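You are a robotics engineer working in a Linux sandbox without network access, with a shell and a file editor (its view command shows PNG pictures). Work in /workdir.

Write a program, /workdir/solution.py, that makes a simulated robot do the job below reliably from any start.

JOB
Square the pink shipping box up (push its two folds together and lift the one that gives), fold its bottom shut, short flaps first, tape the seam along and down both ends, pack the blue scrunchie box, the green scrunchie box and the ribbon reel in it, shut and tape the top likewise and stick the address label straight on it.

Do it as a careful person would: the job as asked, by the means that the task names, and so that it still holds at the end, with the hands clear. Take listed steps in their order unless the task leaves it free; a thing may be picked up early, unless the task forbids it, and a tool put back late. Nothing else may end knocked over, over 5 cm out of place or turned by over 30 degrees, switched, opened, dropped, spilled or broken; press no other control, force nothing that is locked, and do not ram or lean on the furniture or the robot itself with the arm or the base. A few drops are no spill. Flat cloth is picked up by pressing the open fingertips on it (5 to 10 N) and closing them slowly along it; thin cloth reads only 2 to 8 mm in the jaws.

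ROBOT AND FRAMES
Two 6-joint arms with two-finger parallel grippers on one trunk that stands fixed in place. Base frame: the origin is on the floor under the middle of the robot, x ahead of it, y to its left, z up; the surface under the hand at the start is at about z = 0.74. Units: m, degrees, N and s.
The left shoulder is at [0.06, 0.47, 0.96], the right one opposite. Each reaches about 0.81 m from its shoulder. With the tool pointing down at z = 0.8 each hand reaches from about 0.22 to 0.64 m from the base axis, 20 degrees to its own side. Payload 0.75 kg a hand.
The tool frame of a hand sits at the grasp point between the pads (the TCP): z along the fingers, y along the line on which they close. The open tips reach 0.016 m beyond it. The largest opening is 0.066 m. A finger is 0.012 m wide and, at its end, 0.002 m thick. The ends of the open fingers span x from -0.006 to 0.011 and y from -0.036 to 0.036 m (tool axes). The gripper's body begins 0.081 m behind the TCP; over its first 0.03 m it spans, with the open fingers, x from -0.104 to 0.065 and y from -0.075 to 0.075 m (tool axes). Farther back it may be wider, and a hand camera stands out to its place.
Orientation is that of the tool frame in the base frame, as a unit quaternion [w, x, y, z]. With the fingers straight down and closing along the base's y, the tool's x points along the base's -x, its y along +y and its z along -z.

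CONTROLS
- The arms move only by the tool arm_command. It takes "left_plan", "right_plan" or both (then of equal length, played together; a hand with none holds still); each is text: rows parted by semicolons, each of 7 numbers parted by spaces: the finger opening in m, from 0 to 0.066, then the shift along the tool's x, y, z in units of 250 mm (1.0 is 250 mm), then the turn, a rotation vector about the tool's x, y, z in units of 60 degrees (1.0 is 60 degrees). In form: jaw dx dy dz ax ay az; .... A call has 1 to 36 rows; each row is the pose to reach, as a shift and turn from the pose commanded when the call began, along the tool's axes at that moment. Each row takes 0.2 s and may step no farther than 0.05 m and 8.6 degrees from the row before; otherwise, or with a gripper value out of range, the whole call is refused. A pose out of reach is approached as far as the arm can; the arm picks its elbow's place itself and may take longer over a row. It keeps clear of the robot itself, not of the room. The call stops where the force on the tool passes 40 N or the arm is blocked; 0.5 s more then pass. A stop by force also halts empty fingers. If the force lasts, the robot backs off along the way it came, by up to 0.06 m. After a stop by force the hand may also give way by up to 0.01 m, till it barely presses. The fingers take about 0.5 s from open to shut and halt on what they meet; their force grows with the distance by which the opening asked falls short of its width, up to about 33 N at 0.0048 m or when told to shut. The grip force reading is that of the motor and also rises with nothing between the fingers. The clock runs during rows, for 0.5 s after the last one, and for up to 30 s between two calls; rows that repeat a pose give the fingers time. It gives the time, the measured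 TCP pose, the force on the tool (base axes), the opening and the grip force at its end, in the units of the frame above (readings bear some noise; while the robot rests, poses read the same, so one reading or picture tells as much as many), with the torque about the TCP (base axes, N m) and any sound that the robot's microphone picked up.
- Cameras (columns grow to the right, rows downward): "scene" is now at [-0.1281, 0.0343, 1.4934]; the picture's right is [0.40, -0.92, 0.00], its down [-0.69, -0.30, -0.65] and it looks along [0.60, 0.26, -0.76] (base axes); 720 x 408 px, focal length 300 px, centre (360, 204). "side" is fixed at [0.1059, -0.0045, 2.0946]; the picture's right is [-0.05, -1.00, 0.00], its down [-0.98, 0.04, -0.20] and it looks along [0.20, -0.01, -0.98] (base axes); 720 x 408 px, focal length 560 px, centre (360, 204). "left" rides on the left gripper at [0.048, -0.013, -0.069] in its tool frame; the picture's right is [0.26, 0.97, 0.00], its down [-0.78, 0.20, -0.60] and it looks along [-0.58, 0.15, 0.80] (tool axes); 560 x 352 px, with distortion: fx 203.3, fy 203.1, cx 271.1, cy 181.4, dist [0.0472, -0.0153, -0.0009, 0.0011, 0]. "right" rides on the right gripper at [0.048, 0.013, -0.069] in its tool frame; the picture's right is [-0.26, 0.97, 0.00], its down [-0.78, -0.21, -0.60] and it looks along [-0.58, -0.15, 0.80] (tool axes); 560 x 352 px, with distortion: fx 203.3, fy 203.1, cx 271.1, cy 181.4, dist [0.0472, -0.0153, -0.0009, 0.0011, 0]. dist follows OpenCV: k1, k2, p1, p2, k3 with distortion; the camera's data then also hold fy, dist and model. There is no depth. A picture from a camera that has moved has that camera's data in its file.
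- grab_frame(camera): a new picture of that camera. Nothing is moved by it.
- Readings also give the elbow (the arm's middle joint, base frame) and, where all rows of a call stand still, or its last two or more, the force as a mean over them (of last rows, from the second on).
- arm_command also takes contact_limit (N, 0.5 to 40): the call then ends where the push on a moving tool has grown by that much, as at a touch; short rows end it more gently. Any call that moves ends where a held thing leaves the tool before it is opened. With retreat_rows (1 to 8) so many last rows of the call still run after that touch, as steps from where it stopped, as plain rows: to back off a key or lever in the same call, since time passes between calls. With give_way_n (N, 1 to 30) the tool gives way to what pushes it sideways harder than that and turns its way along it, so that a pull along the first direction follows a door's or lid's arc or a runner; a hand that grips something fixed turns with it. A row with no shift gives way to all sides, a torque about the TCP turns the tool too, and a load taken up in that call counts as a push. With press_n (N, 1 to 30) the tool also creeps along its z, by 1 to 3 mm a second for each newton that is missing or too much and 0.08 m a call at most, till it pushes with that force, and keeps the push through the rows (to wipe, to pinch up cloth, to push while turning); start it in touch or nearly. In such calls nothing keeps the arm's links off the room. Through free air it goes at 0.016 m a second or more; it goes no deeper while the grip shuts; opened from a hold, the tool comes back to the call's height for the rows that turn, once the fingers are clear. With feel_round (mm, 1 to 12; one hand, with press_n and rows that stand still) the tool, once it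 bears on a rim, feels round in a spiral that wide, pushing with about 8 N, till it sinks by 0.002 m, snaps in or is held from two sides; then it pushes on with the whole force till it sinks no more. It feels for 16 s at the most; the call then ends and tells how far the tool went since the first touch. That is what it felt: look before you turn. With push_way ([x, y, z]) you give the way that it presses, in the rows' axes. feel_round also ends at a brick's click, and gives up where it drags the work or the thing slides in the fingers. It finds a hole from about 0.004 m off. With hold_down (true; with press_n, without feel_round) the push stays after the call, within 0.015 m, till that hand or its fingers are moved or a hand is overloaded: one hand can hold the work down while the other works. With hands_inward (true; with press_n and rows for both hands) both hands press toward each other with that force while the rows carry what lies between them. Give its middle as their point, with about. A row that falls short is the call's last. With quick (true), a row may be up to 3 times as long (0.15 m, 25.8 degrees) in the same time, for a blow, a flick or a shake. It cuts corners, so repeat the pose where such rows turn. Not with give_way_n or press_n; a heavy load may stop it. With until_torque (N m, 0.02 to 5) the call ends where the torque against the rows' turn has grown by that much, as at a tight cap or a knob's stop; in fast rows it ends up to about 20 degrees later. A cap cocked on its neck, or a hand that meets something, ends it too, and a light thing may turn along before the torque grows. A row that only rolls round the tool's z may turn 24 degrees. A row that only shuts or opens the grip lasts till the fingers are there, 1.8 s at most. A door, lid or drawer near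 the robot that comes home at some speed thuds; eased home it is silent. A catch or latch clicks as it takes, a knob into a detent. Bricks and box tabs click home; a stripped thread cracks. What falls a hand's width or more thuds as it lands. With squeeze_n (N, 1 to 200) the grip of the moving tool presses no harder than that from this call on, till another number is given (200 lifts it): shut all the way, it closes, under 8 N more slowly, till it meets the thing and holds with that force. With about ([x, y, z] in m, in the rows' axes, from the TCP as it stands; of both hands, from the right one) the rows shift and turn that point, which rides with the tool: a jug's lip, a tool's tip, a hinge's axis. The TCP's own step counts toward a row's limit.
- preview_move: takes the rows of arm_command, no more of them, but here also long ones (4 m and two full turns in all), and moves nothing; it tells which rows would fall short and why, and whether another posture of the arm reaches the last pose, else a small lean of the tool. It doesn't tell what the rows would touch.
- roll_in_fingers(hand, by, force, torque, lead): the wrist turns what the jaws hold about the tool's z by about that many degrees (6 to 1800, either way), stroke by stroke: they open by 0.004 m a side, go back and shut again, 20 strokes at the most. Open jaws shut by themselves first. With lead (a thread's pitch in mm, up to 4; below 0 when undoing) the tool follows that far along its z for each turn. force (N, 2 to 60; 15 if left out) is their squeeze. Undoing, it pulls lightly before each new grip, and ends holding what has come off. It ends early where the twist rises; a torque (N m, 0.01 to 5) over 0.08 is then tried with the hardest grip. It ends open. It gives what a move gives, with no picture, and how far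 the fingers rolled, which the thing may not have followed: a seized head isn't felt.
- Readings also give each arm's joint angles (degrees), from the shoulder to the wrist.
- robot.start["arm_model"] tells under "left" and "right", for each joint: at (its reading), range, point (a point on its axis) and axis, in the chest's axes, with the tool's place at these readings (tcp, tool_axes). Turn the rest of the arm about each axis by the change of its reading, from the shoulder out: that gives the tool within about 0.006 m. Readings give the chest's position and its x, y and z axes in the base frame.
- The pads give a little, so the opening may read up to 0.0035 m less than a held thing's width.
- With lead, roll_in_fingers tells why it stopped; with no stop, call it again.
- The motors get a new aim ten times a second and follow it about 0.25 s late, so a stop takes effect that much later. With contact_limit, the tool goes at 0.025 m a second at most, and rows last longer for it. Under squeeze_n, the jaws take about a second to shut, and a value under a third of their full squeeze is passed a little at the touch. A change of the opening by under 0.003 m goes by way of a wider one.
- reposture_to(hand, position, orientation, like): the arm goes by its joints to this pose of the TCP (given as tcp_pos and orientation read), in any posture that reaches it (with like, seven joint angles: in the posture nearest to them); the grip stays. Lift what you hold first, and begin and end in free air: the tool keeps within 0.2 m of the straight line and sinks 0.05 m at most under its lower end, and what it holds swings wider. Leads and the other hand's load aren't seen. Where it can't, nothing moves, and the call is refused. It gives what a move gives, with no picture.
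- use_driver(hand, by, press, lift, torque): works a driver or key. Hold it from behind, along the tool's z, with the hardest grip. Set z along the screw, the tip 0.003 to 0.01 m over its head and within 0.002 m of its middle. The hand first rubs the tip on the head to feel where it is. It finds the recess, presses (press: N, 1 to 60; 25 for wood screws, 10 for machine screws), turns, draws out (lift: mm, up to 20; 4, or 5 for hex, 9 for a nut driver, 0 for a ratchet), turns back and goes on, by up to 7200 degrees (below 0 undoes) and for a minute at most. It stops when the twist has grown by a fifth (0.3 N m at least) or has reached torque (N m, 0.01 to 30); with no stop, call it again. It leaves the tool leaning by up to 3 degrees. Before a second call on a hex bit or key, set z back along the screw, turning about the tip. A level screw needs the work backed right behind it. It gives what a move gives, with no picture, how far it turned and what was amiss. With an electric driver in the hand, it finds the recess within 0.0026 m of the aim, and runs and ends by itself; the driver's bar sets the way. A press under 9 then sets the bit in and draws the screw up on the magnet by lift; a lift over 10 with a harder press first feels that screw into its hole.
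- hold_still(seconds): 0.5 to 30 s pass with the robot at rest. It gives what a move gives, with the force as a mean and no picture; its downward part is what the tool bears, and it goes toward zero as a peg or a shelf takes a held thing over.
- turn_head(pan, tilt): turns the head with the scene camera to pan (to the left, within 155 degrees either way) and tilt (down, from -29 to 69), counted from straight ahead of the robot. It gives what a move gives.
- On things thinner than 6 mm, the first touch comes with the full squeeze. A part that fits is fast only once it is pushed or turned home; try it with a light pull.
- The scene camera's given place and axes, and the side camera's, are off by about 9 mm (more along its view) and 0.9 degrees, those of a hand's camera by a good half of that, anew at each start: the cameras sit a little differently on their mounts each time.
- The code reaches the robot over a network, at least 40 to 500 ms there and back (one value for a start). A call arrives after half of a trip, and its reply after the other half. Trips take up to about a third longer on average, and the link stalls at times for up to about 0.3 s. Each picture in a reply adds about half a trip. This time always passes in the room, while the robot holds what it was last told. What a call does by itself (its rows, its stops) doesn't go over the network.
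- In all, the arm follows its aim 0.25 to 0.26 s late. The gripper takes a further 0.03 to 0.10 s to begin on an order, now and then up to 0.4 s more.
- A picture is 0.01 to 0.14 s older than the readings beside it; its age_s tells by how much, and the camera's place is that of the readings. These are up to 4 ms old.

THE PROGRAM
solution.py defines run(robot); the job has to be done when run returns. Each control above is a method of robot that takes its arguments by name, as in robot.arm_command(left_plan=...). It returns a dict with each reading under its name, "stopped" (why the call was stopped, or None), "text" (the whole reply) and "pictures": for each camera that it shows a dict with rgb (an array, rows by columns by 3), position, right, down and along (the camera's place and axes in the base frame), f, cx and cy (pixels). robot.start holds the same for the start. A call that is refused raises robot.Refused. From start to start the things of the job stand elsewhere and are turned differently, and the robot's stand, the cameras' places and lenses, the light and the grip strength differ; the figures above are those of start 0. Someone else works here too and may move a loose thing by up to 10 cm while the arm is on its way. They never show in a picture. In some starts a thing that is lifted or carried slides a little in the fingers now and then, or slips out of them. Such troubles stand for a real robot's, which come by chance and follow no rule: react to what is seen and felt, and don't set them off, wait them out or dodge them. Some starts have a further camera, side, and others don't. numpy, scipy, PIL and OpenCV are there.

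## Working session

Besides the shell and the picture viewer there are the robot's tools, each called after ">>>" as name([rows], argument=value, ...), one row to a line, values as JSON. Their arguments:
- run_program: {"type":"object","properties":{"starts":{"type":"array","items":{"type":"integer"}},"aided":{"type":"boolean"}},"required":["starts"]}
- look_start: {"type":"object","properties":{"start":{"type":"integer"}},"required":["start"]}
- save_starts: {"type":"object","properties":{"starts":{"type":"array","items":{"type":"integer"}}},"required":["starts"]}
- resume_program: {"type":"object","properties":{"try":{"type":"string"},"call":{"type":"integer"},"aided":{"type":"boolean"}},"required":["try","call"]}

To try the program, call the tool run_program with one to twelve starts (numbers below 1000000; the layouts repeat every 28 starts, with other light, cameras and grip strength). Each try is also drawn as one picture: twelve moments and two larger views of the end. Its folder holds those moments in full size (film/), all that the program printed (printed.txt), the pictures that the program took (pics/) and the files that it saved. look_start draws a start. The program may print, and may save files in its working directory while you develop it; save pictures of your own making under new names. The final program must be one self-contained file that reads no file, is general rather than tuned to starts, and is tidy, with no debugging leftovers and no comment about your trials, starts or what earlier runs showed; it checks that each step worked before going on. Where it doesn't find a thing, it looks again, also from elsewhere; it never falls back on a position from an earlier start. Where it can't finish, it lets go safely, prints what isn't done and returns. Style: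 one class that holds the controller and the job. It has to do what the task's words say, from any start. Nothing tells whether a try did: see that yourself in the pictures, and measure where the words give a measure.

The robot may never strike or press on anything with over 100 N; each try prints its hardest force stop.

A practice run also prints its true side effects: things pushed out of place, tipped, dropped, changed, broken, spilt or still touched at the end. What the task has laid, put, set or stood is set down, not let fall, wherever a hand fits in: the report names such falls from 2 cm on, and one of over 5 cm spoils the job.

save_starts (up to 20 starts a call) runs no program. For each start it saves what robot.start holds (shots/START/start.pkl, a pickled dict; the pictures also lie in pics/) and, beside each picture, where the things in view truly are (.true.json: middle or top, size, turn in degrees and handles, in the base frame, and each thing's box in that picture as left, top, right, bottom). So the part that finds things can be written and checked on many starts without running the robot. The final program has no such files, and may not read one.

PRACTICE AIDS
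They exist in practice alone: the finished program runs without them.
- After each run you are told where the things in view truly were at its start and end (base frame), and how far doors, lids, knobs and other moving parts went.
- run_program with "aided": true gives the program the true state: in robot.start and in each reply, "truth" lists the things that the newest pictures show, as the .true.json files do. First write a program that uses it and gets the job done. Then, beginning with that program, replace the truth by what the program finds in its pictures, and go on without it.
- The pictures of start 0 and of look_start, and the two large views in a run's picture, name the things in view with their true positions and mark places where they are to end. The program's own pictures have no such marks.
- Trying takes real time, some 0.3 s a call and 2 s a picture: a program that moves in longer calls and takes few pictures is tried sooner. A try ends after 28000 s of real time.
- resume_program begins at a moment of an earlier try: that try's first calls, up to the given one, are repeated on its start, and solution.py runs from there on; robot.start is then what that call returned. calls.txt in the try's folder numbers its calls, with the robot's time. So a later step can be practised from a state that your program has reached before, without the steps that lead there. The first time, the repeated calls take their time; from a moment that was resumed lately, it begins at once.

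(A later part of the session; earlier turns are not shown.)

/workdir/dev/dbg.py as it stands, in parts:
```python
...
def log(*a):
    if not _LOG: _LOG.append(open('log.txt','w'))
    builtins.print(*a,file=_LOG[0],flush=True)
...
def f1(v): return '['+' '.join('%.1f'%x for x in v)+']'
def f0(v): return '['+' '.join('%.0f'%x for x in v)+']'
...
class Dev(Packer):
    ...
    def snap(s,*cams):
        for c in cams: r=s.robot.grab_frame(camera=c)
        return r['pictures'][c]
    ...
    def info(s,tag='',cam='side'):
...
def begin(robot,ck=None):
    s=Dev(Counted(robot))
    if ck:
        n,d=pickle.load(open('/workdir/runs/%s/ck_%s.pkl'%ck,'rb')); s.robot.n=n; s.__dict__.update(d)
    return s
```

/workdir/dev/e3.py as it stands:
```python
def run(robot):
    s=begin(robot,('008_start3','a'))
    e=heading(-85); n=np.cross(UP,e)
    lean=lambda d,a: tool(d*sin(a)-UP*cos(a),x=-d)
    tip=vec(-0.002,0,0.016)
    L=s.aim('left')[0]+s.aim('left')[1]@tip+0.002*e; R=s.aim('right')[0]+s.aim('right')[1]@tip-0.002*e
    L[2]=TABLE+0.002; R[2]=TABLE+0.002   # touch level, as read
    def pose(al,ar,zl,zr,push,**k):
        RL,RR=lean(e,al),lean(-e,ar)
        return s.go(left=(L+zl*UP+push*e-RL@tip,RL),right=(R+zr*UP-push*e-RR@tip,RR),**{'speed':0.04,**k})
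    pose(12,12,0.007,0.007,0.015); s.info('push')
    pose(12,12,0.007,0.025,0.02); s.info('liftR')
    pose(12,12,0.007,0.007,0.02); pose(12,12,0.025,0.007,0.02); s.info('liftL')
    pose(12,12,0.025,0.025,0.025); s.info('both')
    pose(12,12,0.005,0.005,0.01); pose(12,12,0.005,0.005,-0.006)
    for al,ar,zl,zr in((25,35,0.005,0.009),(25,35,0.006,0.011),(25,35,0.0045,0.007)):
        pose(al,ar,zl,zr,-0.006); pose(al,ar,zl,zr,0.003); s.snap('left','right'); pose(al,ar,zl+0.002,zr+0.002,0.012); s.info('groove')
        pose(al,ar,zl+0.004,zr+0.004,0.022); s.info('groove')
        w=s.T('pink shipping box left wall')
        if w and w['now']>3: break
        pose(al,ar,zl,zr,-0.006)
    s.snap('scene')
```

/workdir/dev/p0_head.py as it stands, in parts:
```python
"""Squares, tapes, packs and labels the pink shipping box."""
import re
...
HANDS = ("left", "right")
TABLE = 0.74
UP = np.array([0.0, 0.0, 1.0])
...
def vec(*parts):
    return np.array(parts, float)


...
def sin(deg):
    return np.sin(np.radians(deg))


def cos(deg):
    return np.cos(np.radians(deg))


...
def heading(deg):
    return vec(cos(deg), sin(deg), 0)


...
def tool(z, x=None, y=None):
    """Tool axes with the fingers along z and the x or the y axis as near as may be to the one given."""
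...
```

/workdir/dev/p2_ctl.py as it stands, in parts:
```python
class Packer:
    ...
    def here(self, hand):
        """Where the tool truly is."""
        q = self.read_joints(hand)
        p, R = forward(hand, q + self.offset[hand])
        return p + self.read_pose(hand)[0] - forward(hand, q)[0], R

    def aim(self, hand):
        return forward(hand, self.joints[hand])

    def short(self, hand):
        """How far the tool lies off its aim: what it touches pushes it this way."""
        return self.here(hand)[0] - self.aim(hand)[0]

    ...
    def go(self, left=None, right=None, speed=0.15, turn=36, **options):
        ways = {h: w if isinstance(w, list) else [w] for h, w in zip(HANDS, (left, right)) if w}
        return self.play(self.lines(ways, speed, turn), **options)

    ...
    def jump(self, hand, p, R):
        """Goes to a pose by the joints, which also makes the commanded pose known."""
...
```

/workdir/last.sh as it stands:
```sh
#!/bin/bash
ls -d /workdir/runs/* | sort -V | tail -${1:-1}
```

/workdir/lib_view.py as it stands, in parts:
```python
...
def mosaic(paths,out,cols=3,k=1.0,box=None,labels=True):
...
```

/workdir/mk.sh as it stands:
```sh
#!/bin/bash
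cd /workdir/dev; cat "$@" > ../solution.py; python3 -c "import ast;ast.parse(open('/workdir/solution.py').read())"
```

View /workdir/tmp/a.png

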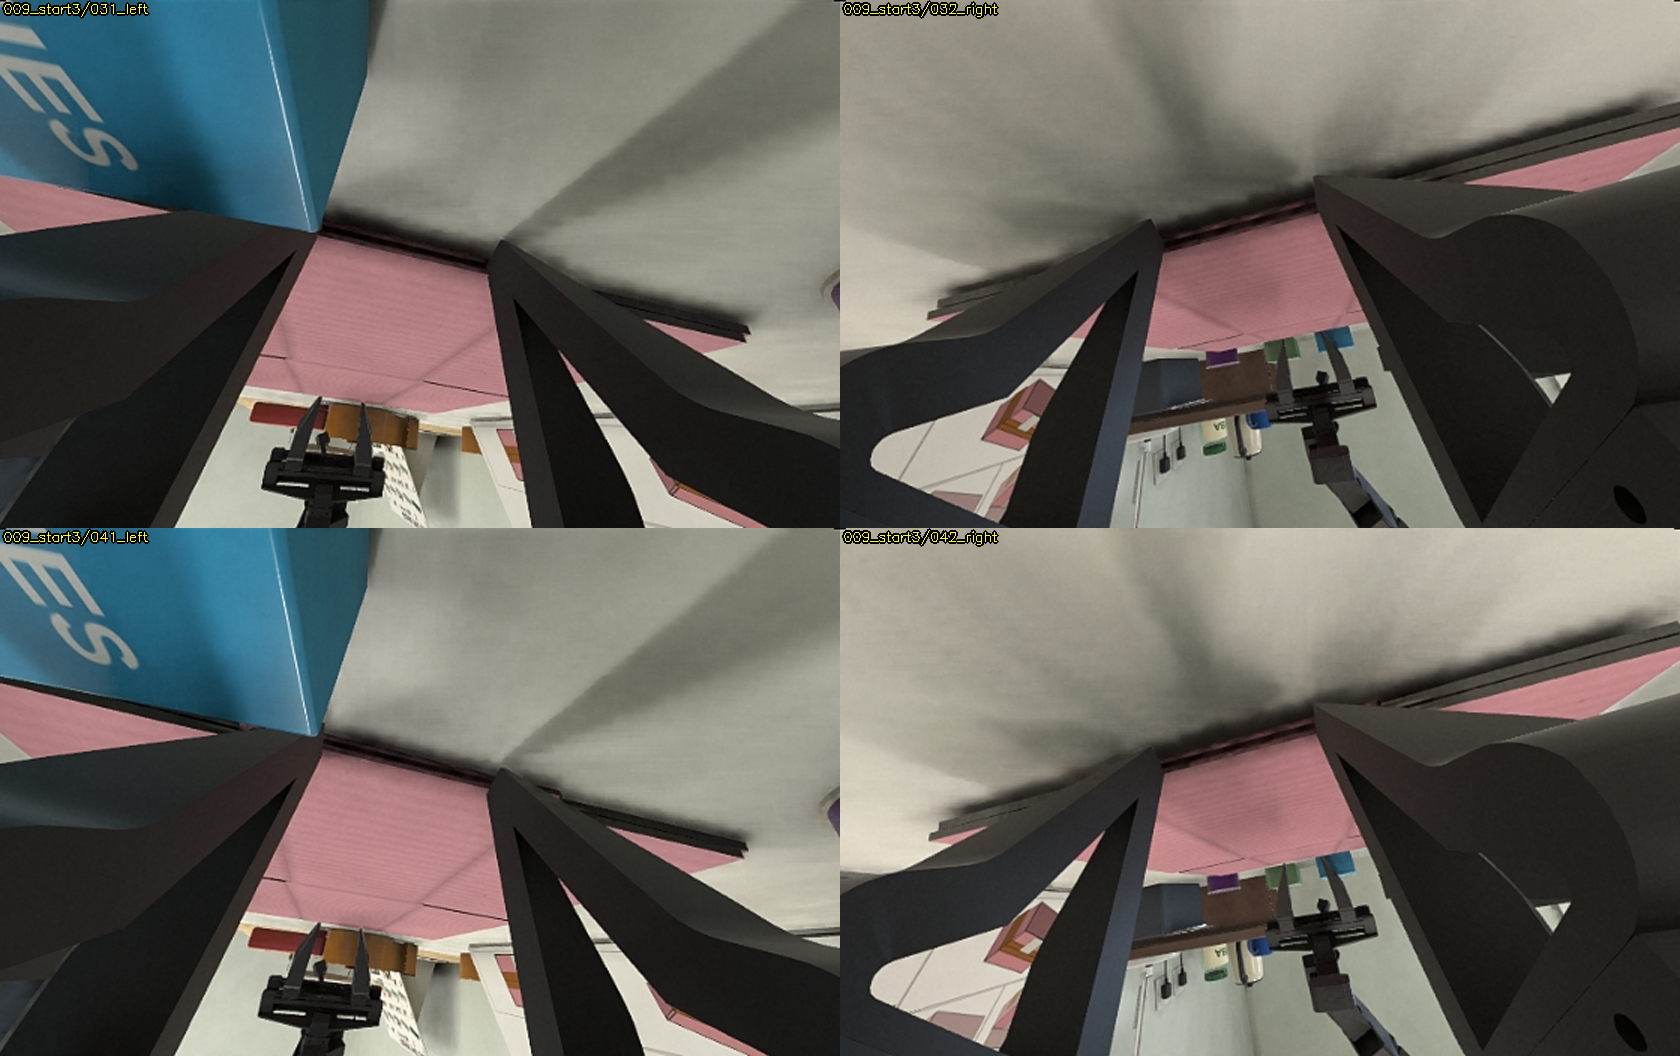

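View /workdir/runs/009_start3/film/05_28s.png

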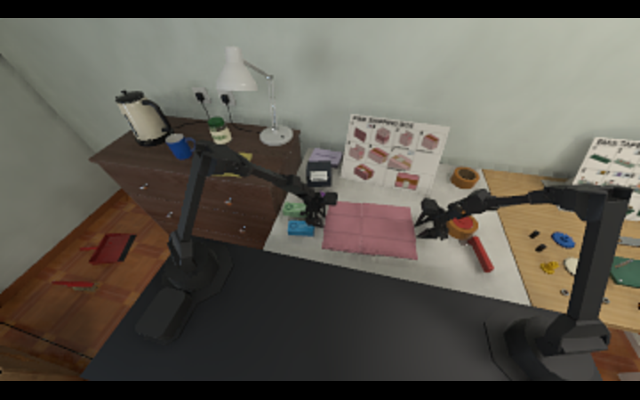

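```bash
cd /workdir; python3 -c "
from lib_view import *
P='runs/009_start3/pics/'
def g(p,box,k):
    im=cv2.imread(p)[box[1]:box[3],box[0]:box[2]].astype(float)/255
    return cv2.resize((im**0.55*255).astype(np.uint8),None,fx=k,fy=k,interpolation=cv2.INTER_CUBIC)
a=g(P+'041_left.png',(130,110,520,230),4); b=g(P+'042_right.png',(40,70,430,220),4)
cv2.imwrite('tmp/a.png',np.vstack([a,b]))
"
```

```text
(no output)
```

View /workdir/tmp/a.png

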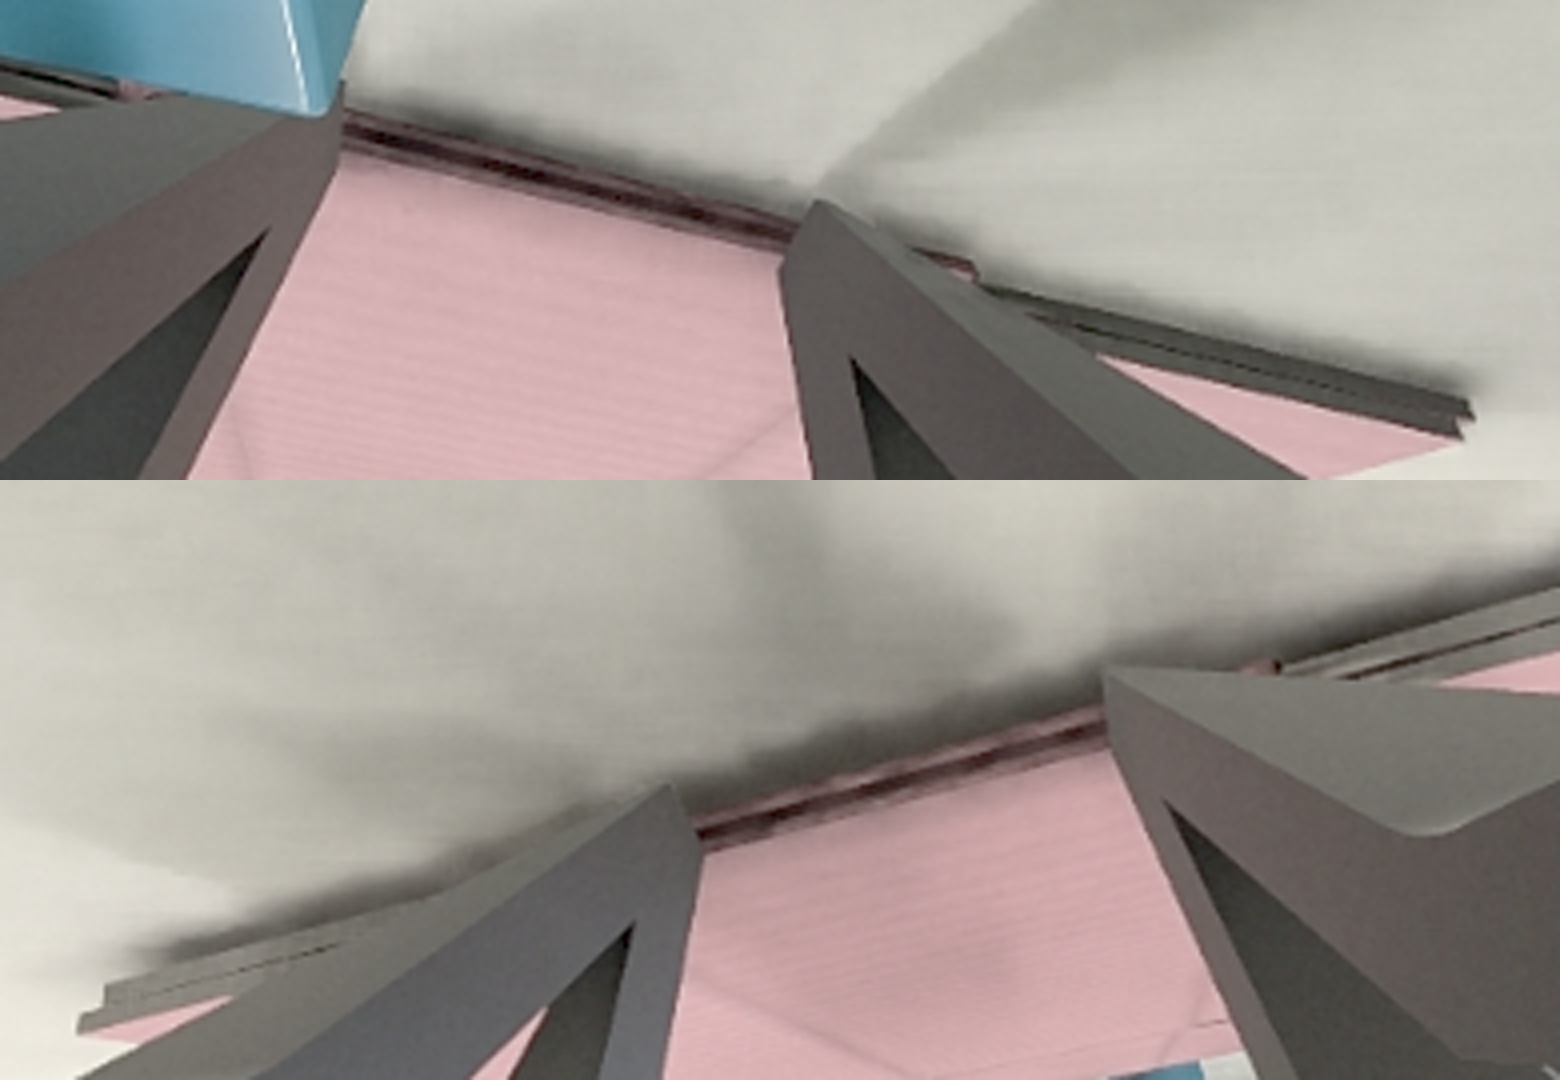

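```bash
cd /workdir/dev; cat > e4.py <<'EOF'
def run(robot):
    s=begin(robot,('008_start3','a'))
    s.trace=lambda hs: None
    e=heading(-85); n=np.cross(UP,e)
    lean=lambda d,a: tool(d*sin(a)-UP*cos(a),x=-d)
    tip=vec(-0.002,0,0.016)
    L=s.aim('left')[0]+s.aim('left')[1]@tip+0.002*e; R=s.aim('right')[0]+s.aim('right')[1]@tip-0.002*e
    L[2]=TABLE+0.002; R[2]=TABLE+0.002   # touch level, as read
    def P(al,ar,zl,zr,push,jaw,extra=0):
        RL,RR=lean(e,al),lean(-e,ar)
        back=-0.3*max(push,0)*n
        return (L+zl*UP+push*e+back-RL@tip,RL,jaw),(R+zr*UP-(push+extra)*e+back-RR@tip,RR,jaw)
    def seq(ps,speed=0.05):
        return s.go(left=[p[0] for p in ps],right=[p[1] for p in ps],speed=speed)
    def wall():
        t=[t for t in s.last.get('truth',[]) if t['name']=='pink shipping box left wall']
        b=[t for t in s.last.get('truth',[]) if t['name']=='pink shipping box']
        return (t[0]['now'] if t else None),(b[0]['centre'],b[0]['tilt']) if b else None
    def rep(tag):
        tz=[(s.here(h)[0]+s.here(h)[1]@tip)[2]-TABLE-0.002 for h in HANDS]
        log(tag,'tipz',f1(np.array(tz)*1e3),'F',f0(s.last['left_wrist_force']),f0(s.last['right_wrist_force']),'short',f0(s.short('left')*1e3),f0(s.short('right')*1e3),wall(),s.last['stopped'])
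    s.snap('side')
    seq([P(12,12,0.005,0.005,-0.006,0.05)])
    done=False
    tries=[(22,22,zl,zr) for zl in(0.0015,0.003,0.0045) for zr in(0.006,0.0075,0.009,0.0105)]+[(0,0,0.002,0.002),(0,30,0.002,0.002),(25,0,0.002,0.002),(-10,35,0.002,0.001)]
    for al,ar,zl,zr in tries:
        jaw=0.0
        seq([P(al,ar,zl+0.004,zr+0.004,-0.007,jaw),P(al,ar,zl,zr,-0.004,jaw),P(al,ar,zl,zr,0.003,jaw)]); rep('touch %s'%((al,ar,zl,zr),))
        ok=seq([P(al,ar,zl+0.004,zr+0.004,0.028,jaw)]); rep('  push')
        if ok and al!=22:
            seq([P(al,ar,zl+0.002,zr+0.06,0.026,jaw,0.005)]); rep('  lift'); s.info('')
            seq([P(al,ar,zl+0.004,zr+0.004,0.02,jaw)])
        if (wall()[0] or 0)>3: break
        seq([P(al,ar,zl+0.002,zr+0.002,-0.006,jaw)])
    s.info('end')
EOF
../mk.sh p0_head.py p2_ctl.py dbg.py e4.py
```

```text
(no output)
```

>>> resume_program(try="008_start3", call=11, aided=true)

```text
start 3: the program ran to its end; ended at 108 s after 63 calls; force stops 1, the hardest at 40 N; side effects: none; picture: runs/010_start3/film.png
truly, at the start (base frame, m): pink shipping box middle [0.402, 0.024, 0.742], turned -85.0 degrees; scrunchie box middle [0.341, 0.204, 0.757], turned -80.0 degrees; pink shipping box inside top [0.36, 0.02, 0.818], turned -85.0 degrees; scrunchie box middle [0.426, 0.267, 0.757], turned -85.0 degrees; ribbon reel middle [0.524, 0.184, 0.753], turned -153.0 degrees; address label middle [0.596, 0.204, 0.816], turned -77.0 degrees; pink shipping box left bottom flap middle [0.317, 0.047, 0.748], turned to 0.0 degrees (shut 90.0, open 0.0); pink shipping box front bottom flap middle [0.316, 0.017, 0.742], turned to 0.0 degrees (shut 90.0, open 0.0); pink shipping box back bottom flap middle [0.328, -0.133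, 0.751], turned to 0.0 degrees (shut 90.0, open 0.0); pink shipping box left wall middle [0.399, 0.054, 0.748], turned to 2.0 degrees (shut 90.0, open 0.0); pink shipping box back wall middle [0.414, -0.126, 0.751], turned to 178.0 degrees (shut 90.0, open 0.0); pink shipping box left top flap middle [0.481, 0.06, 0.748], turned to 0.0 degrees (shut 90.0, open 0.0); pink shipping box front top flap middle [0.488, 0.031, 0.742], turned to 0.0 degrees (shut 90.0, open 0.0); pink shipping box back top flap middle [0.5, -0.119, 0.751], turned to 0.0 degrees (shut 90.0, open 0.0); label feeder middle [0.647, 0.216, 0.777], turned -77.0 degrees; yellow rag middle [0.543, 0.608, 0.863], its own corners [[0.454, 0.68, 0.863], [0.472, 0.523, 0.863], [0.628, 0.538, 0.866], [0.611, 0.694, 0.863]], 100% lying open
truly, at the end (base frame, m): pink shipping box middle [0.403, 0.057, 0.742], turned -88.0 degrees; scrunchie box middle [0.338, 0.217, 0.757], turned -80.0 degrees; pink shipping box inside top [0.361, 0.056, 0.818], turned -88.0 degrees; scrunchie box middle [0.426, 0.267, 0.757], turned -85.0 degrees; ribbon reel middle [0.524, 0.189, 0.753], turned -152.0 degrees; address label middle [0.596, 0.204, 0.816], turned -77.0 degrees; pink shipping box left wall middle [0.403, 0.087, 0.748], turned to 2.0 degrees (shut 90.0, open 0.0); pink shipping box left bottom flap middle [0.32, 0.085, 0.748], turned to 0.0 degrees (shut 90.0, open 0.0); pink shipping box left top flap middle [0.485, 0.089, 0.748], turned to 0.0 degrees (shut 90.0, open 0.0); pink shipping box front bottom flap middle [0.317, 0.055, 0.742], turned to 0.0 degrees (shut 90.0, open 0.0); pink shipping box front top flap middle [0.49, 0.059, 0.742], turned to 0.1 degrees (shut 90.0, open 0.0); pink shipping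 box right wall middle [0.408, -0.123, 0.744], turned to 2.0 degrees (shut 90.0, open 0.0); pink shipping box right top flap middle [0.491, -0.121, 0.744], turned to 0.0 degrees (shut 90.0, open 0.0); pink shipping box back wall middle [0.407, -0.093, 0.751], turned to 178.0 degrees (shut 90.0, open 0.0); pink shipping box right bottom flap middle [0.326, -0.125, 0.744], turned to 0.0 degrees (shut 90.0, open 0.0); pink shipping box back top flap middle [0.494, -0.091, 0.751], turned to 0.0 degrees (shut 90.0, open 0.0)
truly, parts that move: pink shipping box left bottom flap turns from 90 (shut) to 0 (open) degrees: 0 at the start, 0 to 0 on the way, 0 at the end; pink shipping box front bottom flap turns from 90 (shut) to 0 (open) degrees: 0 at the start, 0 to 0 on the way, 0 at the end; pink shipping box back bottom flap turns from 90 (shut) to 0 (open) degrees: 0 at the start, 0 to 0 on the way, 0 at the end; pink shipping box left wall turns from 90 (shut) to 0 (open) degrees: 2 at the start, 2 to 2 on the way, 2 at the end; pink shipping box back wall turns from 90 (shut) to 0 (open) degrees: 178 at the start, 178 to 178 on the way, 178 at the end; pink shipping box left top flap turns from 90 (shut) to 0 (open) degrees: 0 at the start, 0 to 0 on the way, 0 at the end; pink shipping box front top flap turns from 90 (shut) to 0 (open) degrees: 0 at the start, 0 to 0.1 on the way, 0.1 at the end; pink shipping box back top flap turns from 90 (shut) to 0 (open) degrees: 0 at the start, 0 to 0 on the way, 0 at the end
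```

```bash
cd /workdir; cat $(./last.sh)/log.txt | cut -c1-220
```

```text
touch (22, 22, 0.0015, 0.006) tipz [4.5 7.2] F [-9 14 11] [-8 -9 6] short [4 3 3] [2 -3 1] (2.0, ([0.403, 0.025, 0.742], 0)) None
  push tipz [4.6 8.0] F [3 -2 1] [-2 -2 -0] short [-0 0 0] [-0 0 1] (2.0, ([0.404, 0.023, 0.742], 0)) stopped in row 3 (left hand): the force on the tool passed its limit at 40 N (the readings are from after the stop); t
touch (22, 22, 0.0015, 0.0075) tipz [11.6 15.5] F [-8 6 2] [-8 -5 5] short [6 -2 10] [3 3 8] (2.0, ([0.404, 0.023, 0.742], 0)) None
  push tipz [15.2 20.5] F [-7 7 2] [-2 -1 -6] short [6 -2 10] [5 3 9] (2.0, ([0.403, 0.029, 0.742], 0)) None
touch (22, 22, 0.0015, 0.009) tipz [10.9 17.4] F [-7 6 4] [-7 -4 3] short [6 -1 9] [4 2 8] (2.0, ([0.404, 0.028, 0.742], 0)) None
  push tipz [14.9 21.4] F [-8 7 3] [-0 -2 -6] short [5 -1 9] [3 3 8] (2.0, ([0.404, 0.024, 0.742], 0)) None
touch (22, 22, 0.0015, 0.0105) tipz [10.5 18.2] F [-7 6 3] [-8 -4 4] short [6 -2 9] [3 4 8] (2.0, ([0.404, 0.025, 0.742], 0)) None
  push tipz [17.2 22.1] F [-7 7 2] [-1 -1 -6] short [5 -2 12] [4 3 8] (2.0, ([0.404, 0.024, 0.742], 0)) None
touch (22, 22, 0.003, 0.006) tipz [12.3 13.0] F [-8 8 4] [-9 -5 5] short [5 -2 9] [3 3 7] (2.0, ([0.404, 0.027, 0.743], 0)) None
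  push tipz [17.2 18.6] F [-7 7 2] [-0 -0 -5] short [5 -3 10] [3 4 9] (2.0, ([0.405, 0.039, 0.742], 0)) None
touch (22, 22, 0.003, 0.0075) tipz [12.5 14.1] F [-6 7 5] [-8 -5 4] short [4 -2 9] [3 2 7] (2.0, ([0.405, 0.037, 0.742], 0)) None
  push tipz [16.0 18.7] F [-7 8 3] [0 -1 -6] short [5 -2 9] [4 2 7] (2.0, ([0.405, 0.035, 0.742], 0)) None
touch (22, 22, 0.003, 0.009) tipz [12.5 16.0] F [-8 7 4] [-7 -5 4] short [6 -2 9] [3 4 7] (2.0, ([0.406, 0.034, 0.742], 0)) None
  push tipz [16.6 20.9] F [-8 7 3] [1 -0 -5] short [5 -2 9] [3 3 8] (2.0, ([0.406, 0.033, 0.742], 0)) None
touch (22, 22, 0.003, 0.0105) tipz [12.1 18.0] F [-6 7 5] [-8 -4 3] short [5 -1 9] [1 4 7] (2.0, ([0.406, 0.033, 0.742], 0)) None
  push tipz [17.1 23.6] F [-8 7 2] [-2 -2 -6] short [6 -2 10] [3 3 9] (2.0, ([0.406, 0.032, 0.742], 0)) None
touch (22, 22, 0.0045, 0.006) tipz [13.9 13.4] F [-8 7 2] [-9 -4 4] short [6 -1 9] [2 3 7] (2.0, ([0.406, 0.032, 0.742], 0)) None
  push tipz [19.1 18.6] F [-8 7 2] [-0 -1 -6] short [6 -2 10] [3 3 8] (2.0, ([0.407, 0.038, 0.742], 0)) None
touch (22, 22, 0.0045, 0.0075) tipz [13.6 15.1] F [-7 6 3] [-8 -4 4] short [6 -2 9] [3 3 8] (2.0, ([0.407, 0.038, 0.742], 0)) None
  push tipz [18.8 19.7] F [-8 8 3] [-1 -0 -5] short [7 -2 10] [4 3 8] (2.0, ([0.407, 0.038, 0.742], 0)) None
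touch (22, 22, 0.0045, 0.009) tipz [13.0 17.3] F [-8 6 2] [-8 -5 3] short [6 -2 8] [3 3 8] (2.0, ([0.407, 0.038, 0.742], 0)) None
  push tipz [19.0 21.5] F [-7 7 3] [-0 -2 -5] short [6 -2 10] [3 3 8] (2.0, ([0.407, 0.038, 0.742], 0)) None
touch (22, 22, 0.0045, 0.0105) tipz [14.0 18.5] F [-7 6 4] [-9 -4 4] short [4 -2 9] [2 4 8] (2.0, ([0.407, 0.038, 0.742], 0)) None
  push tipz [19.0 23.8] F [-7 7 3] [1 0 -5] short [5 -3 10] [4 2 9] (2.0, ([0.407, 0.038, 0.742], 0)) None
touch (0, 0, 0.002, 0.002) tipz [11.5 10.0] F [-8 8 2] [-9 -7 2] short [6 -2 10] [3 2 8] (2.0, ([0.407, 0.038, 0.742], 0)) None
  push tipz [16.3 13.3] F [-8 9 2] [-8 -8 2] short [6 -1 10] [4 3 7] (2.0, ([0.405, 0.05, 0.742], 0)) None
  lift tipz [14.4 69.7] F [2 -3 4] [-1 -0 -7] short [5 -3 10] [2 2 8] (2.0, ([0.405, 0.05, 0.742], 0)) None
     BOX [0.405 0.050 0.742] yaw -88.0 tilt 0 Lw=2
touch (0, 30, 0.002, 0.002) tipz [12.8 11.2] F [-8 10 2] [-6 -3 6] short [5 -2 11] [4 4 9] (2.0, ([0.405, 0.05, 0.742], 0)) None
  push tipz [16.7 15.3] F [-8 10 2] [8 2 -6] short [6 -3 11] [5 4 9] (2.0, ([0.405, 0.051, 0.742], 0)) None
  lift tipz [14.4 70.5] F [1 -3 3] [-2 -1 -5] short [5 -3 10] [2 3 8] (2.0, ([0.405, 0.051, 0.742], 0)) None
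     BOX [0.405 0.051 0.742] yaw -88.0 tilt 0 Lw=2
touch (25, 0, 0.002, 0.002) tipz [13.3 8.8] F [-8 8 7] [-9 -7 3] short [6 -1 11] [3 3 7] (2.0, ([0.406, 0.048, 0.742], 0)) None
  push tipz [15.9 14.0] F [-7 6 4] [-8 -7 2] short [4 -2 10] [3 2 8] (2.0, ([0.404, 0.047, 0.742], 0)) None
  lift tipz [14.8 69.9] F [1 -1 3] [-0 -3 -6] short [4 -5 11] [3 2 8] (2.0, ([0.404, 0.047, 0.742], 0)) None
     BOX [0.404 0.047 0.742] yaw -88.0 tilt 0 Lw=2
touch (-10, 35, 0.002, 0.001) tipz [11.9 10.1] F [-8 10 2] [-2 -2 4] short [5 -3 10] [6 3 9] (2.0, ([0.404, 0.048, 0.742], 0)) None
  push tipz [17.1 11.9] F [-8 11 3] [9 3 -6] short [5 -3 11] [3 4 7] (2.0, ([0.403, 0.057, 0.742], 0)) None
  lift tipz [15.3 69.1] F [2 -3 2] [-2 1 -7] short [5 -5 11] [2 3 8] (2.0, ([0.403, 0.057, 0.742], 0)) None
     BOX [0.403 0.057 0.742] yaw -88.0 tilt 0 Lw=2
    end BOX [0.403 0.057 0.742] yaw -88.0 tilt 0 Lw=2
```

```bash
cd /workdir/dev; grep -n "stopped" ../runs/010_start3/calls.txt | head; sed -n 12,18p ../runs/010_start3/calls.txt | cut -c1-300
python3 - <<'EOF'
s=open('e4.py').read()
s=s.replace("0.028,jaw)]); rep('  push')","0.021,jaw)]); rep('  push')\n        if not ok:\n            log(s.last['text'][:600]); a,b=P(al,ar,0.012,0.012,-0.008,jaw); s.go(left=a,right=b); s.jump('left',*a[:2]); s.jump('right',*b[:2]); continue")
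s=s.replace("0.026,jaw,0.005","0.02,jaw,0.005").replace("zr+0.004,0.02,jaw","zr+0.004,0.015,jaw")
s=s.replace("P(al,ar,zl+0.004,zr+0.004,-0.007,jaw),P(al,ar,zl,zr,-0.004,jaw),P(al,ar,zl,zr,0.003,jaw)","P(al,ar,zl+0.004,zr+0.004,-0.007,jaw),P(al,ar,zl-0.002,zr-0.001,-0.004,jaw),P(al,ar,zl-0.002,zr-0.001,0.003,jaw)")
s=s.replace("rep('touch %s'%((al,ar,zl,zr),))","log('try',al,ar,zl,zr)")
open('e4.py','w').write(s)
EOF
../mk.sh p0_head.py p2_ctl.py dbg.py e4.py
```

```text
12 14.0 s grab_frame
13 15.2 s arm_command
14 16.8 s arm_command
15 18.5 s arm_command
16 19.7 s arm_command
17 21.1 s arm_command
18 22.5 s arm_command
```

>>> resume_program(try="008_start3", call=11, aided=true)

```text
start 3: the program ran to its end; ended at 101 s after 62 calls; force stops 0; side effects: order box right is still touched; order box left is still touched; picture: runs/011_start3/film.png
truly, at the start (base frame, m): pink shipping box middle [0.402, 0.024, 0.742], turned -85.0 degrees; scrunchie box middle [0.341, 0.204, 0.757], turned -80.0 degrees; pink shipping box inside top [0.36, 0.02, 0.818], turned -85.0 degrees; scrunchie box middle [0.426, 0.267, 0.757], turned -85.0 degrees; ribbon reel middle [0.524, 0.184, 0.753], turned -153.0 degrees; address label middle [0.596, 0.204, 0.816], turned -77.0 degrees; pink shipping box left bottom flap middle [0.317, 0.047, 0.748], turned to 0.0 degrees (shut 90.0, open 0.0); pink shipping box front bottom flap middle [0.316, 0.017, 0.742], turned to 0.0 degrees (shut 90.0, open 0.0); pink shipping box back bottom flap middle [0.328, -0.133, 0.751], turned to 0.0 degrees (shut 90.0, open 0.0); pink shipping box left wall middle [0.399, 0.054, 0.748], turned to 2.0 degrees (shut 90.0, open 0.0); pink shipping box back wall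 middle [0.414, -0.126, 0.751], turned to 178.0 degrees (shut 90.0, open 0.0); pink shipping box left top flap middle [0.481, 0.06, 0.748], turned to 0.0 degrees (shut 90.0, open 0.0); pink shipping box front top flap middle [0.488, 0.031, 0.742], turned to 0.0 degrees (shut 90.0, open 0.0); pink shipping box back top flap middle [0.5, -0.119, 0.751], turned to 0.0 degrees (shut 90.0, open 0.0); label feeder middle [0.647, 0.216, 0.777], turned -77.0 degrees; yellow rag middle [0.543, 0.608, 0.863], its own corners [[0.454, 0.68, 0.863], [0.472, 0.523, 0.863], [0.628, 0.538, 0.866], [0.611, 0.694, 0.863]], 100% lying open
truly, at the end (base frame, m): pink shipping box middle [0.373, 0.022, 0.742], turned -86.0 degrees; scrunchie box middle [0.338, 0.217, 0.757], turned -80.0 degrees; pink shipping box inside top [0.331, 0.02, 0.819], turned -86.0 degrees; scrunchie box middle [0.426, 0.267, 0.757], turned -85.0 degrees; ribbon reel middle [0.524, 0.184, 0.753], turned -153.0 degrees; address label middle [0.596, 0.204, 0.816], turned -77.0 degrees; pink shipping box left wall middle [0.371, 0.053, 0.751], turned to 4.4 degrees (shut 90.0, open 0.0); pink shipping box right wall middle [0.384, -0.157, 0.747], turned to 4.4 degrees (shut 90.0, open 0.0); pink shipping box left top flap middle [0.453, 0.058, 0.751], turned to 0.0 degrees (shut 90.0, open 0.0); pink shipping box right top flap middle [0.467, -0.152, 0.747], turned to 0.0 degrees (shut 90.0, open 0.0); pink shipping box back wall middle [0.382, -0.127, 0.757], turned to 175.7 degrees (shut 90.0, open 0.0); pink shipping box front top flap middle [0.459, 0.028, 0.742], turned to 0.1 degrees (shut 90.0, open 0.0); pink shipping box back top flap middle [0.469, -0.121, 0.757], turned to 0.0 degrees (shut 90.0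, open 0.0); pink shipping box left bottom flap middle [0.289, 0.047, 0.751], turned to -0.0 degrees (shut 90.0, open 0.0); pink shipping box right bottom flap middle [0.302, -0.162, 0.748], turned to 0.1 degrees (shut 90.0, open 0.0); pink shipping box front bottom flap middle [0.287, 0.017, 0.742], turned to 0.2 degrees (shut 90.0, open 0.0)
truly, parts that move: pink shipping box left bottom flap turns from 90 (shut) to 0 (open) degrees: 0 at the start, 0 to 0 on the way, -0 at the end; pink shipping box front bottom flap turns from 90 (shut) to 0 (open) degrees: 0 at the start, 0 to 0.3 on the way, 0.2 at the end; pink shipping box back bottom flap turns from 90 (shut) to 0 (open) degrees: 0 at the start, 0 to 0 on the way, 0 at the end; pink shipping box left wall turns from 90 (shut) to 0 (open) degrees: 2 at the start, 2 to 27.4 on the way, 4.4 at the end; pink shipping box back wall turns from 90 (shut) to 0 (open) degrees: 178 at the start, 152.7 to 178 on the way, 175.7 at the end; pink shipping box left top flap turns from 90 (shut) to 0 (open) degrees: 0 at the start, 0 to 0 on the way, 0 at the end; pink shipping box front top flap turns from 90 (shut) to 0 (open) degrees: 0 at the start, 0 to 0.1 on the way, 0.1 at the end; pink shipping box back top flap turns from 90 (shut) to 0 (open) degrees: 0 at the start, 0 to 0 on the way, 0 at the end
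```

```bash
cd /workdir; cat $(./last.sh)/log.txt | cut -c1-420
```

```text
try 22 22 0.0015 0.006
  push tipz [4.4 7.7] F [-12 30 14] [8 -19 -6] short [11 21 -1] [12 -21 -2] (2.0, ([0.404, 0.023, 0.742], 0)) None
try 22 22 0.0015 0.0075
  push tipz [4.5 7.7] F [-11 31 15] [2 -20 -5] short [12 20 -1] [9 -22 -4] (2.0, ([0.402, 0.022, 0.742], 0)) None
try 22 22 0.0015 0.009
  push tipz [4.4 8.5] F [-10 29 14] [4 -19 -7] short [11 20 -1] [8 -22 -4] (2.3, ([0.399, 0.023, 0.742], 0)) None
try 22 22 0.0015 0.0105
  push tipz [4.4 9.6] F [-11 27 12] [8 -17 -6] short [11 20 -1] [11 -21 -5] (2.4, ([0.397, 0.023, 0.742], 0)) None
try 22 22 0.003 0.006
  push tipz [4.3 6.3] F [-12 27 12] [10 -18 -6] short [11 21 -3] [12 -20 -4] (2.0, ([0.395, 0.023, 0.743], 1)) None
try 22 22 0.003 0.0075
  push tipz [4.5 5.4] F [-12 28 12] [1 -21 -6] short [10 19 -2] [10 -23 -6] (2.0, ([0.392, 0.022, 0.742], 0)) None
try 22 22 0.003 0.009
  push tipz [4.3 8.2] F [-12 29 12] [5 -18 -6] short [11 20 -3] [9 -21 -5] (2.2, ([0.39, 0.023, 0.742], 0)) None
try 22 22 0.003 0.0105
  push tipz [4.4 8.6] F [-10 27 9] [0 -20 -7] short [11 21 -2] [6 -22 -6] (2.1, ([0.387, 0.022, 0.742], 0)) None
try 22 22 0.0045 0.006
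  push tipz [4.5 7.1] F [-11 26 9] [9 -17 -6] short [10 21 -4] [11 -21 -3] (2.0, ([0.386, 0.023, 0.742], 0)) None
try 22 22 0.0045 0.0075
  push tipz [4.4 7.7] F [-11 28 10] [3 -20 -5] short [12 21 -4] [9 -20 -4] (2.0, ([0.383, 0.023, 0.742], 0)) None
try 22 22 0.0045 0.009
  push tipz [4.3 8.7] F [-11 27 10] [2 -18 -7] short [11 20 -4] [8 -21 -4] (2.3, ([0.381, 0.022, 0.742], 0)) None
try 22 22 0.0045 0.0105
  push tipz [4.4 9.8] F [-10 26 9] [0 -19 -6] short [9 20 -4] [8 -22 -5] (2.0, ([0.379, 0.021, 0.742], 0)) None
try 0 0 0.002 0.002
  push tipz [0.6 5.4] F [-11 28 5] [-7 -23 1] short [8 24 -5] [9 -22 -1] (2.0, ([0.376, 0.023, 0.744], 1)) None
  lift tipz [0.5 60.5] F [-7 24 12] [0 -17 -4] short [8 23 -3] [9 -21 -1] (2.0, ([0.376, 0.023, 0.76], 9)) None
     BOX [0.376 0.023 0.760] yaw -86.0 tilt 9 Fb=0.3 Lw=2
try 0 30 0.002 0.002
  push tipz [2.3 5.3] F [-12 30 8] [12 -17 -5] short [8 23 -4] [11 -20 -1] (2.0, ([0.376, 0.023, 0.742], 0)) None
  lift tipz [2.1 60.4] F [-2 17 14] [0 -19 -3] short [8 22 -2] [9 -20 -1] (2.0, ([0.376, 0.023, 0.757], 8)) None
     BOX [0.377 0.023 0.757] yaw -86.0 tilt 8 Fb=0.2 Lw=2.1
try 25 0 0.002 0.002
  push tipz [5.0 3.2] F [-11 28 12] [-5 -26 1] short [12 21 -1] [8 -25 -3] (3.0, ([0.377, 0.022, 0.742], 0)) None
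  lift tipz [4.8 64.0] F [-6 22 14] [0 -14 -2] short [12 17 1] [9 -17 2] (27.1, ([0.378, 0.019, 0.742], 0)) None
     BOX [0.378 0.019 0.742] yaw -86.0 tilt 0 Lw=27.4
try -10 35 0.002 0.001
  push tipz [2.2 6.0] F [-12 30 7] [8 -22 1] short [9 21 -4] [12 -21 1] (4.3, ([0.374, 0.02, 0.742], 0)) None
  lift tipz [1.8 62.7] F [5 7 15] [-0 -12 -3] short [9 21 -2] [8 -12 2] (26.8, ([0.373, 0.02, 0.742], 0)) None
     BOX [0.373 0.019 0.742] yaw -86.0 tilt 0 Fb=0.2 Lw=27
    end BOX [0.373 0.022 0.742] yaw -86.0 tilt 0 Fb=0.2 Lw=4.3
```

```bash
cd /workdir
for r in 003_start0 004_start0 004_start9 005_start0 006_start0; do echo $r; ls runs/$r/pics | grep png | tr '\n' ' '; echo; done
```

```text
003_start0
000_left.png 000_right.png 000_scene.png 000_side.png 002_right.png 006_right.png 008_right.png 011_right.png 013_right.png 016_left.png 018_left.png 020_scene.png 
004_start0
000_left.png 000_right.png 000_scene.png 000_side.png 003_scene.png 004_left.png 005_right.png 010_left.png 011_right.png 012_side.png 014_side.png 016_side.png 019_side.png 020_scene.png 022_side.png 024_side.png 025_scene.png 027_side.png 029_side.png 030_scene.png 032_side.png 033_scene.png 035_side.png 
004_start9
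000_left.png 000_right.png 000_scene.png 000_side.png 002_right.png 004_right.png 007_right.png 009_right.png 010_scene.png 011_side.png 015_scene.png 016_left.png 017_side.png 020_left.png 
005_start0
000_left.png 000_right.png 000_scene.png 000_side.png 002_right.png 005_right.png 008_right.png 013_right.png 018_right.png 030_scene.png 031_left.png 032_right.png 035_left.png 036_right.png 037_side.png 040_side.png 042_side.png 044_side.png 046_side.png 047_scene.png 049_side.png 051_side.png 052_scene.png 054_side.png 056_side.png 057_scene.png 059_side.png 060_scene.png 062_side.png 
006_start0
000_left.png 000_right.png 000_scene.png 000_side.png 008_left.png 010_right.png 012_left.png 013_right.png 014_side.png 016_side.png 018_side.png 021_side.png 022_left.png 023_right.png 
```

```bash
cd /workdir; python3 -c "
from lib_view import *
R='runs/'
mosaic([R+'003_start0/pics/006_right.png',R+'003_start0/pics/008_right.png',R+'004_start9/pics/002_right.png',R+'004_start9/pics/004_right.png',R+'004_start9/pics/007_right.png',R+'004_start9/pics/009_right.png',R+'005_start0/pics/002_right.png',R+'005_start0/pics/005_right.png',R+'005_start0/pics/008_right.png',R+'005_start0/pics/013_right.png',R+'005_start0/pics/031_left.png',R+'005_start0/pics/035_left.png'],'tmp/a.png',3,1.0)
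"
```

```text
(no output)
```

View /workdir/tmp/a.png

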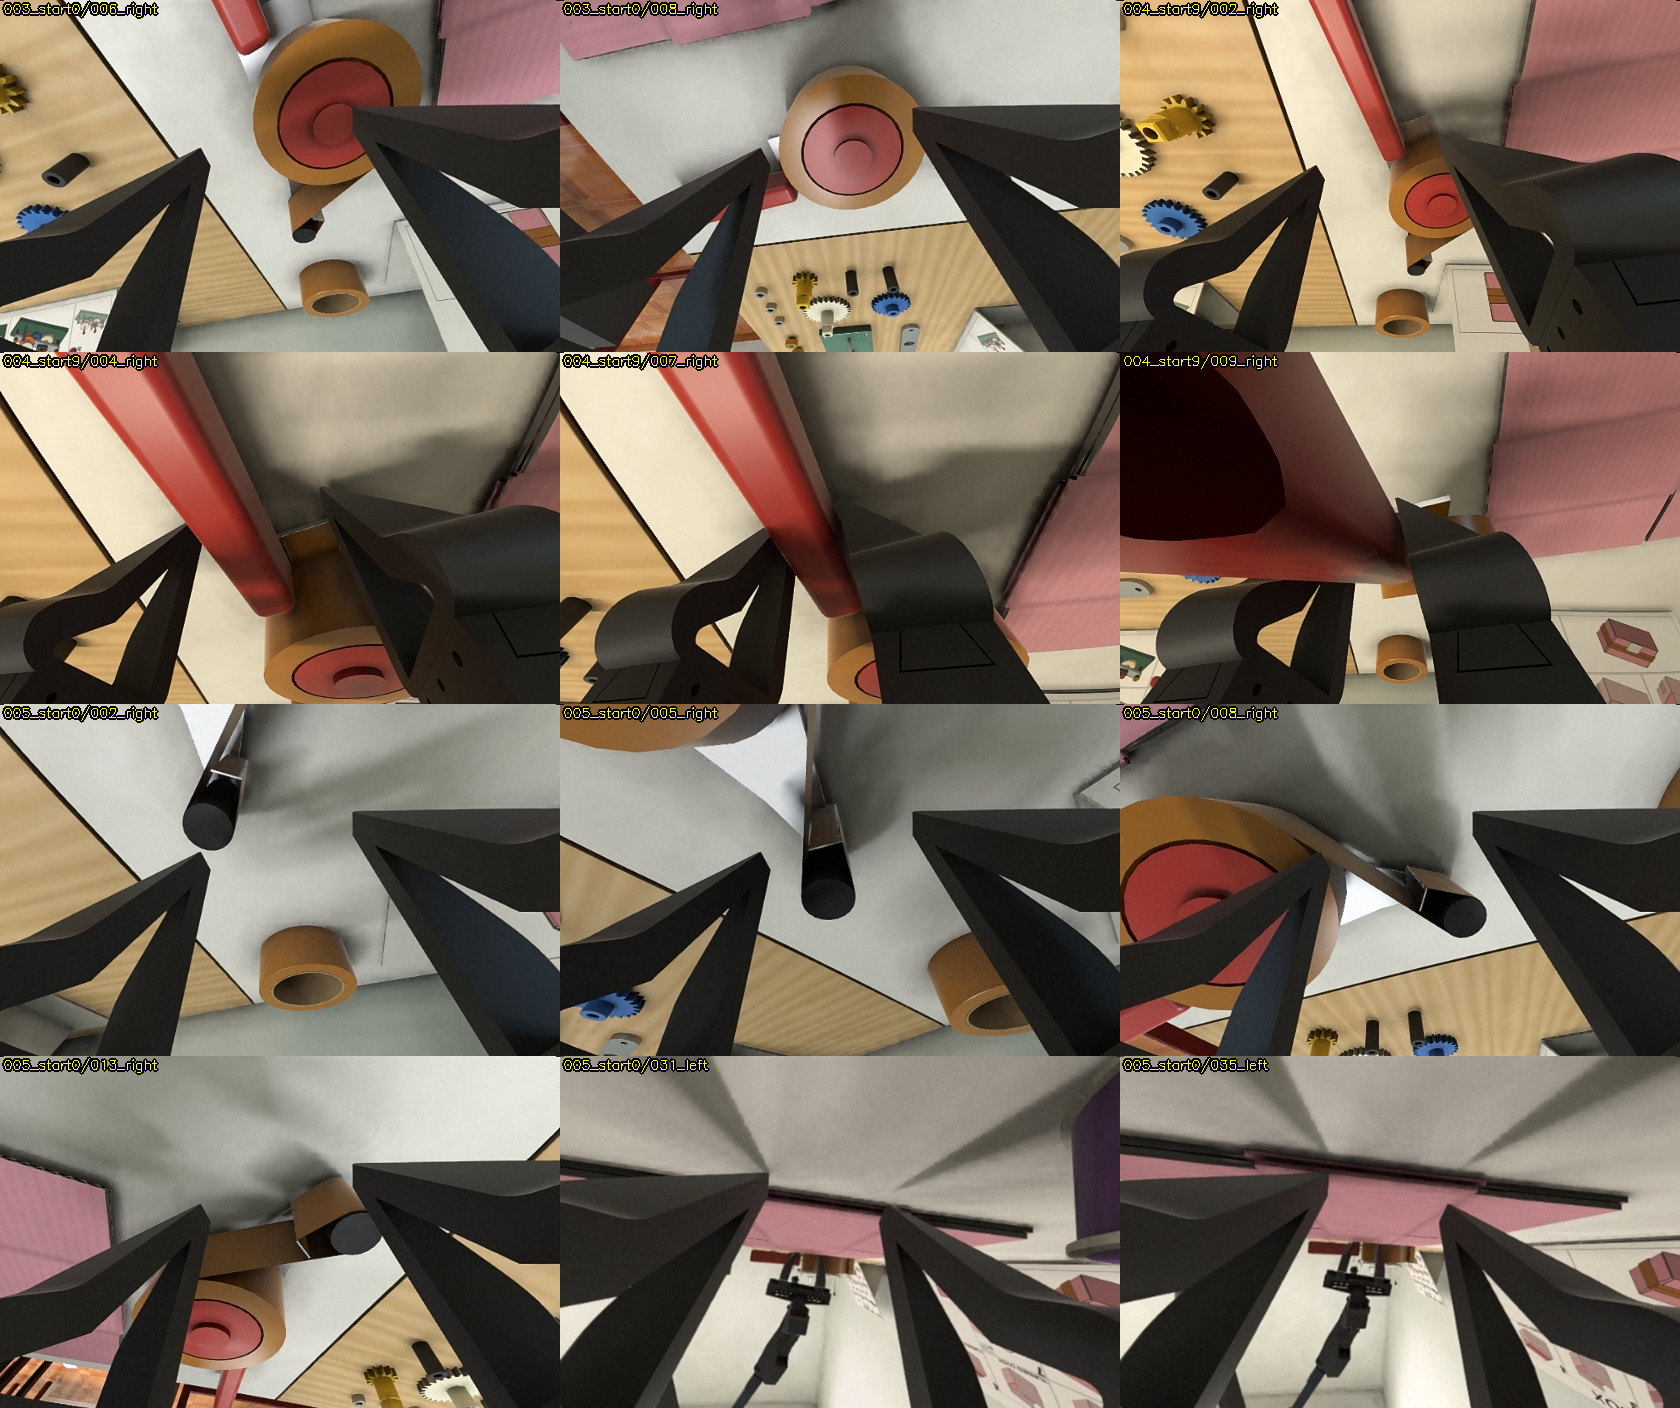

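```bash
cd /workdir; python3 -c "
from lib_view import *
R='runs/003_start0/pics/'
mosaic([R+'002_right.png',R+'011_right.png',R+'013_right.png',R+'016_left.png',R+'018_left.png',R+'020_scene.png'],'tmp/a.png',3,0.9)
"; ls tmp
```

```text
a.png
b.png
calfit.pkl
```

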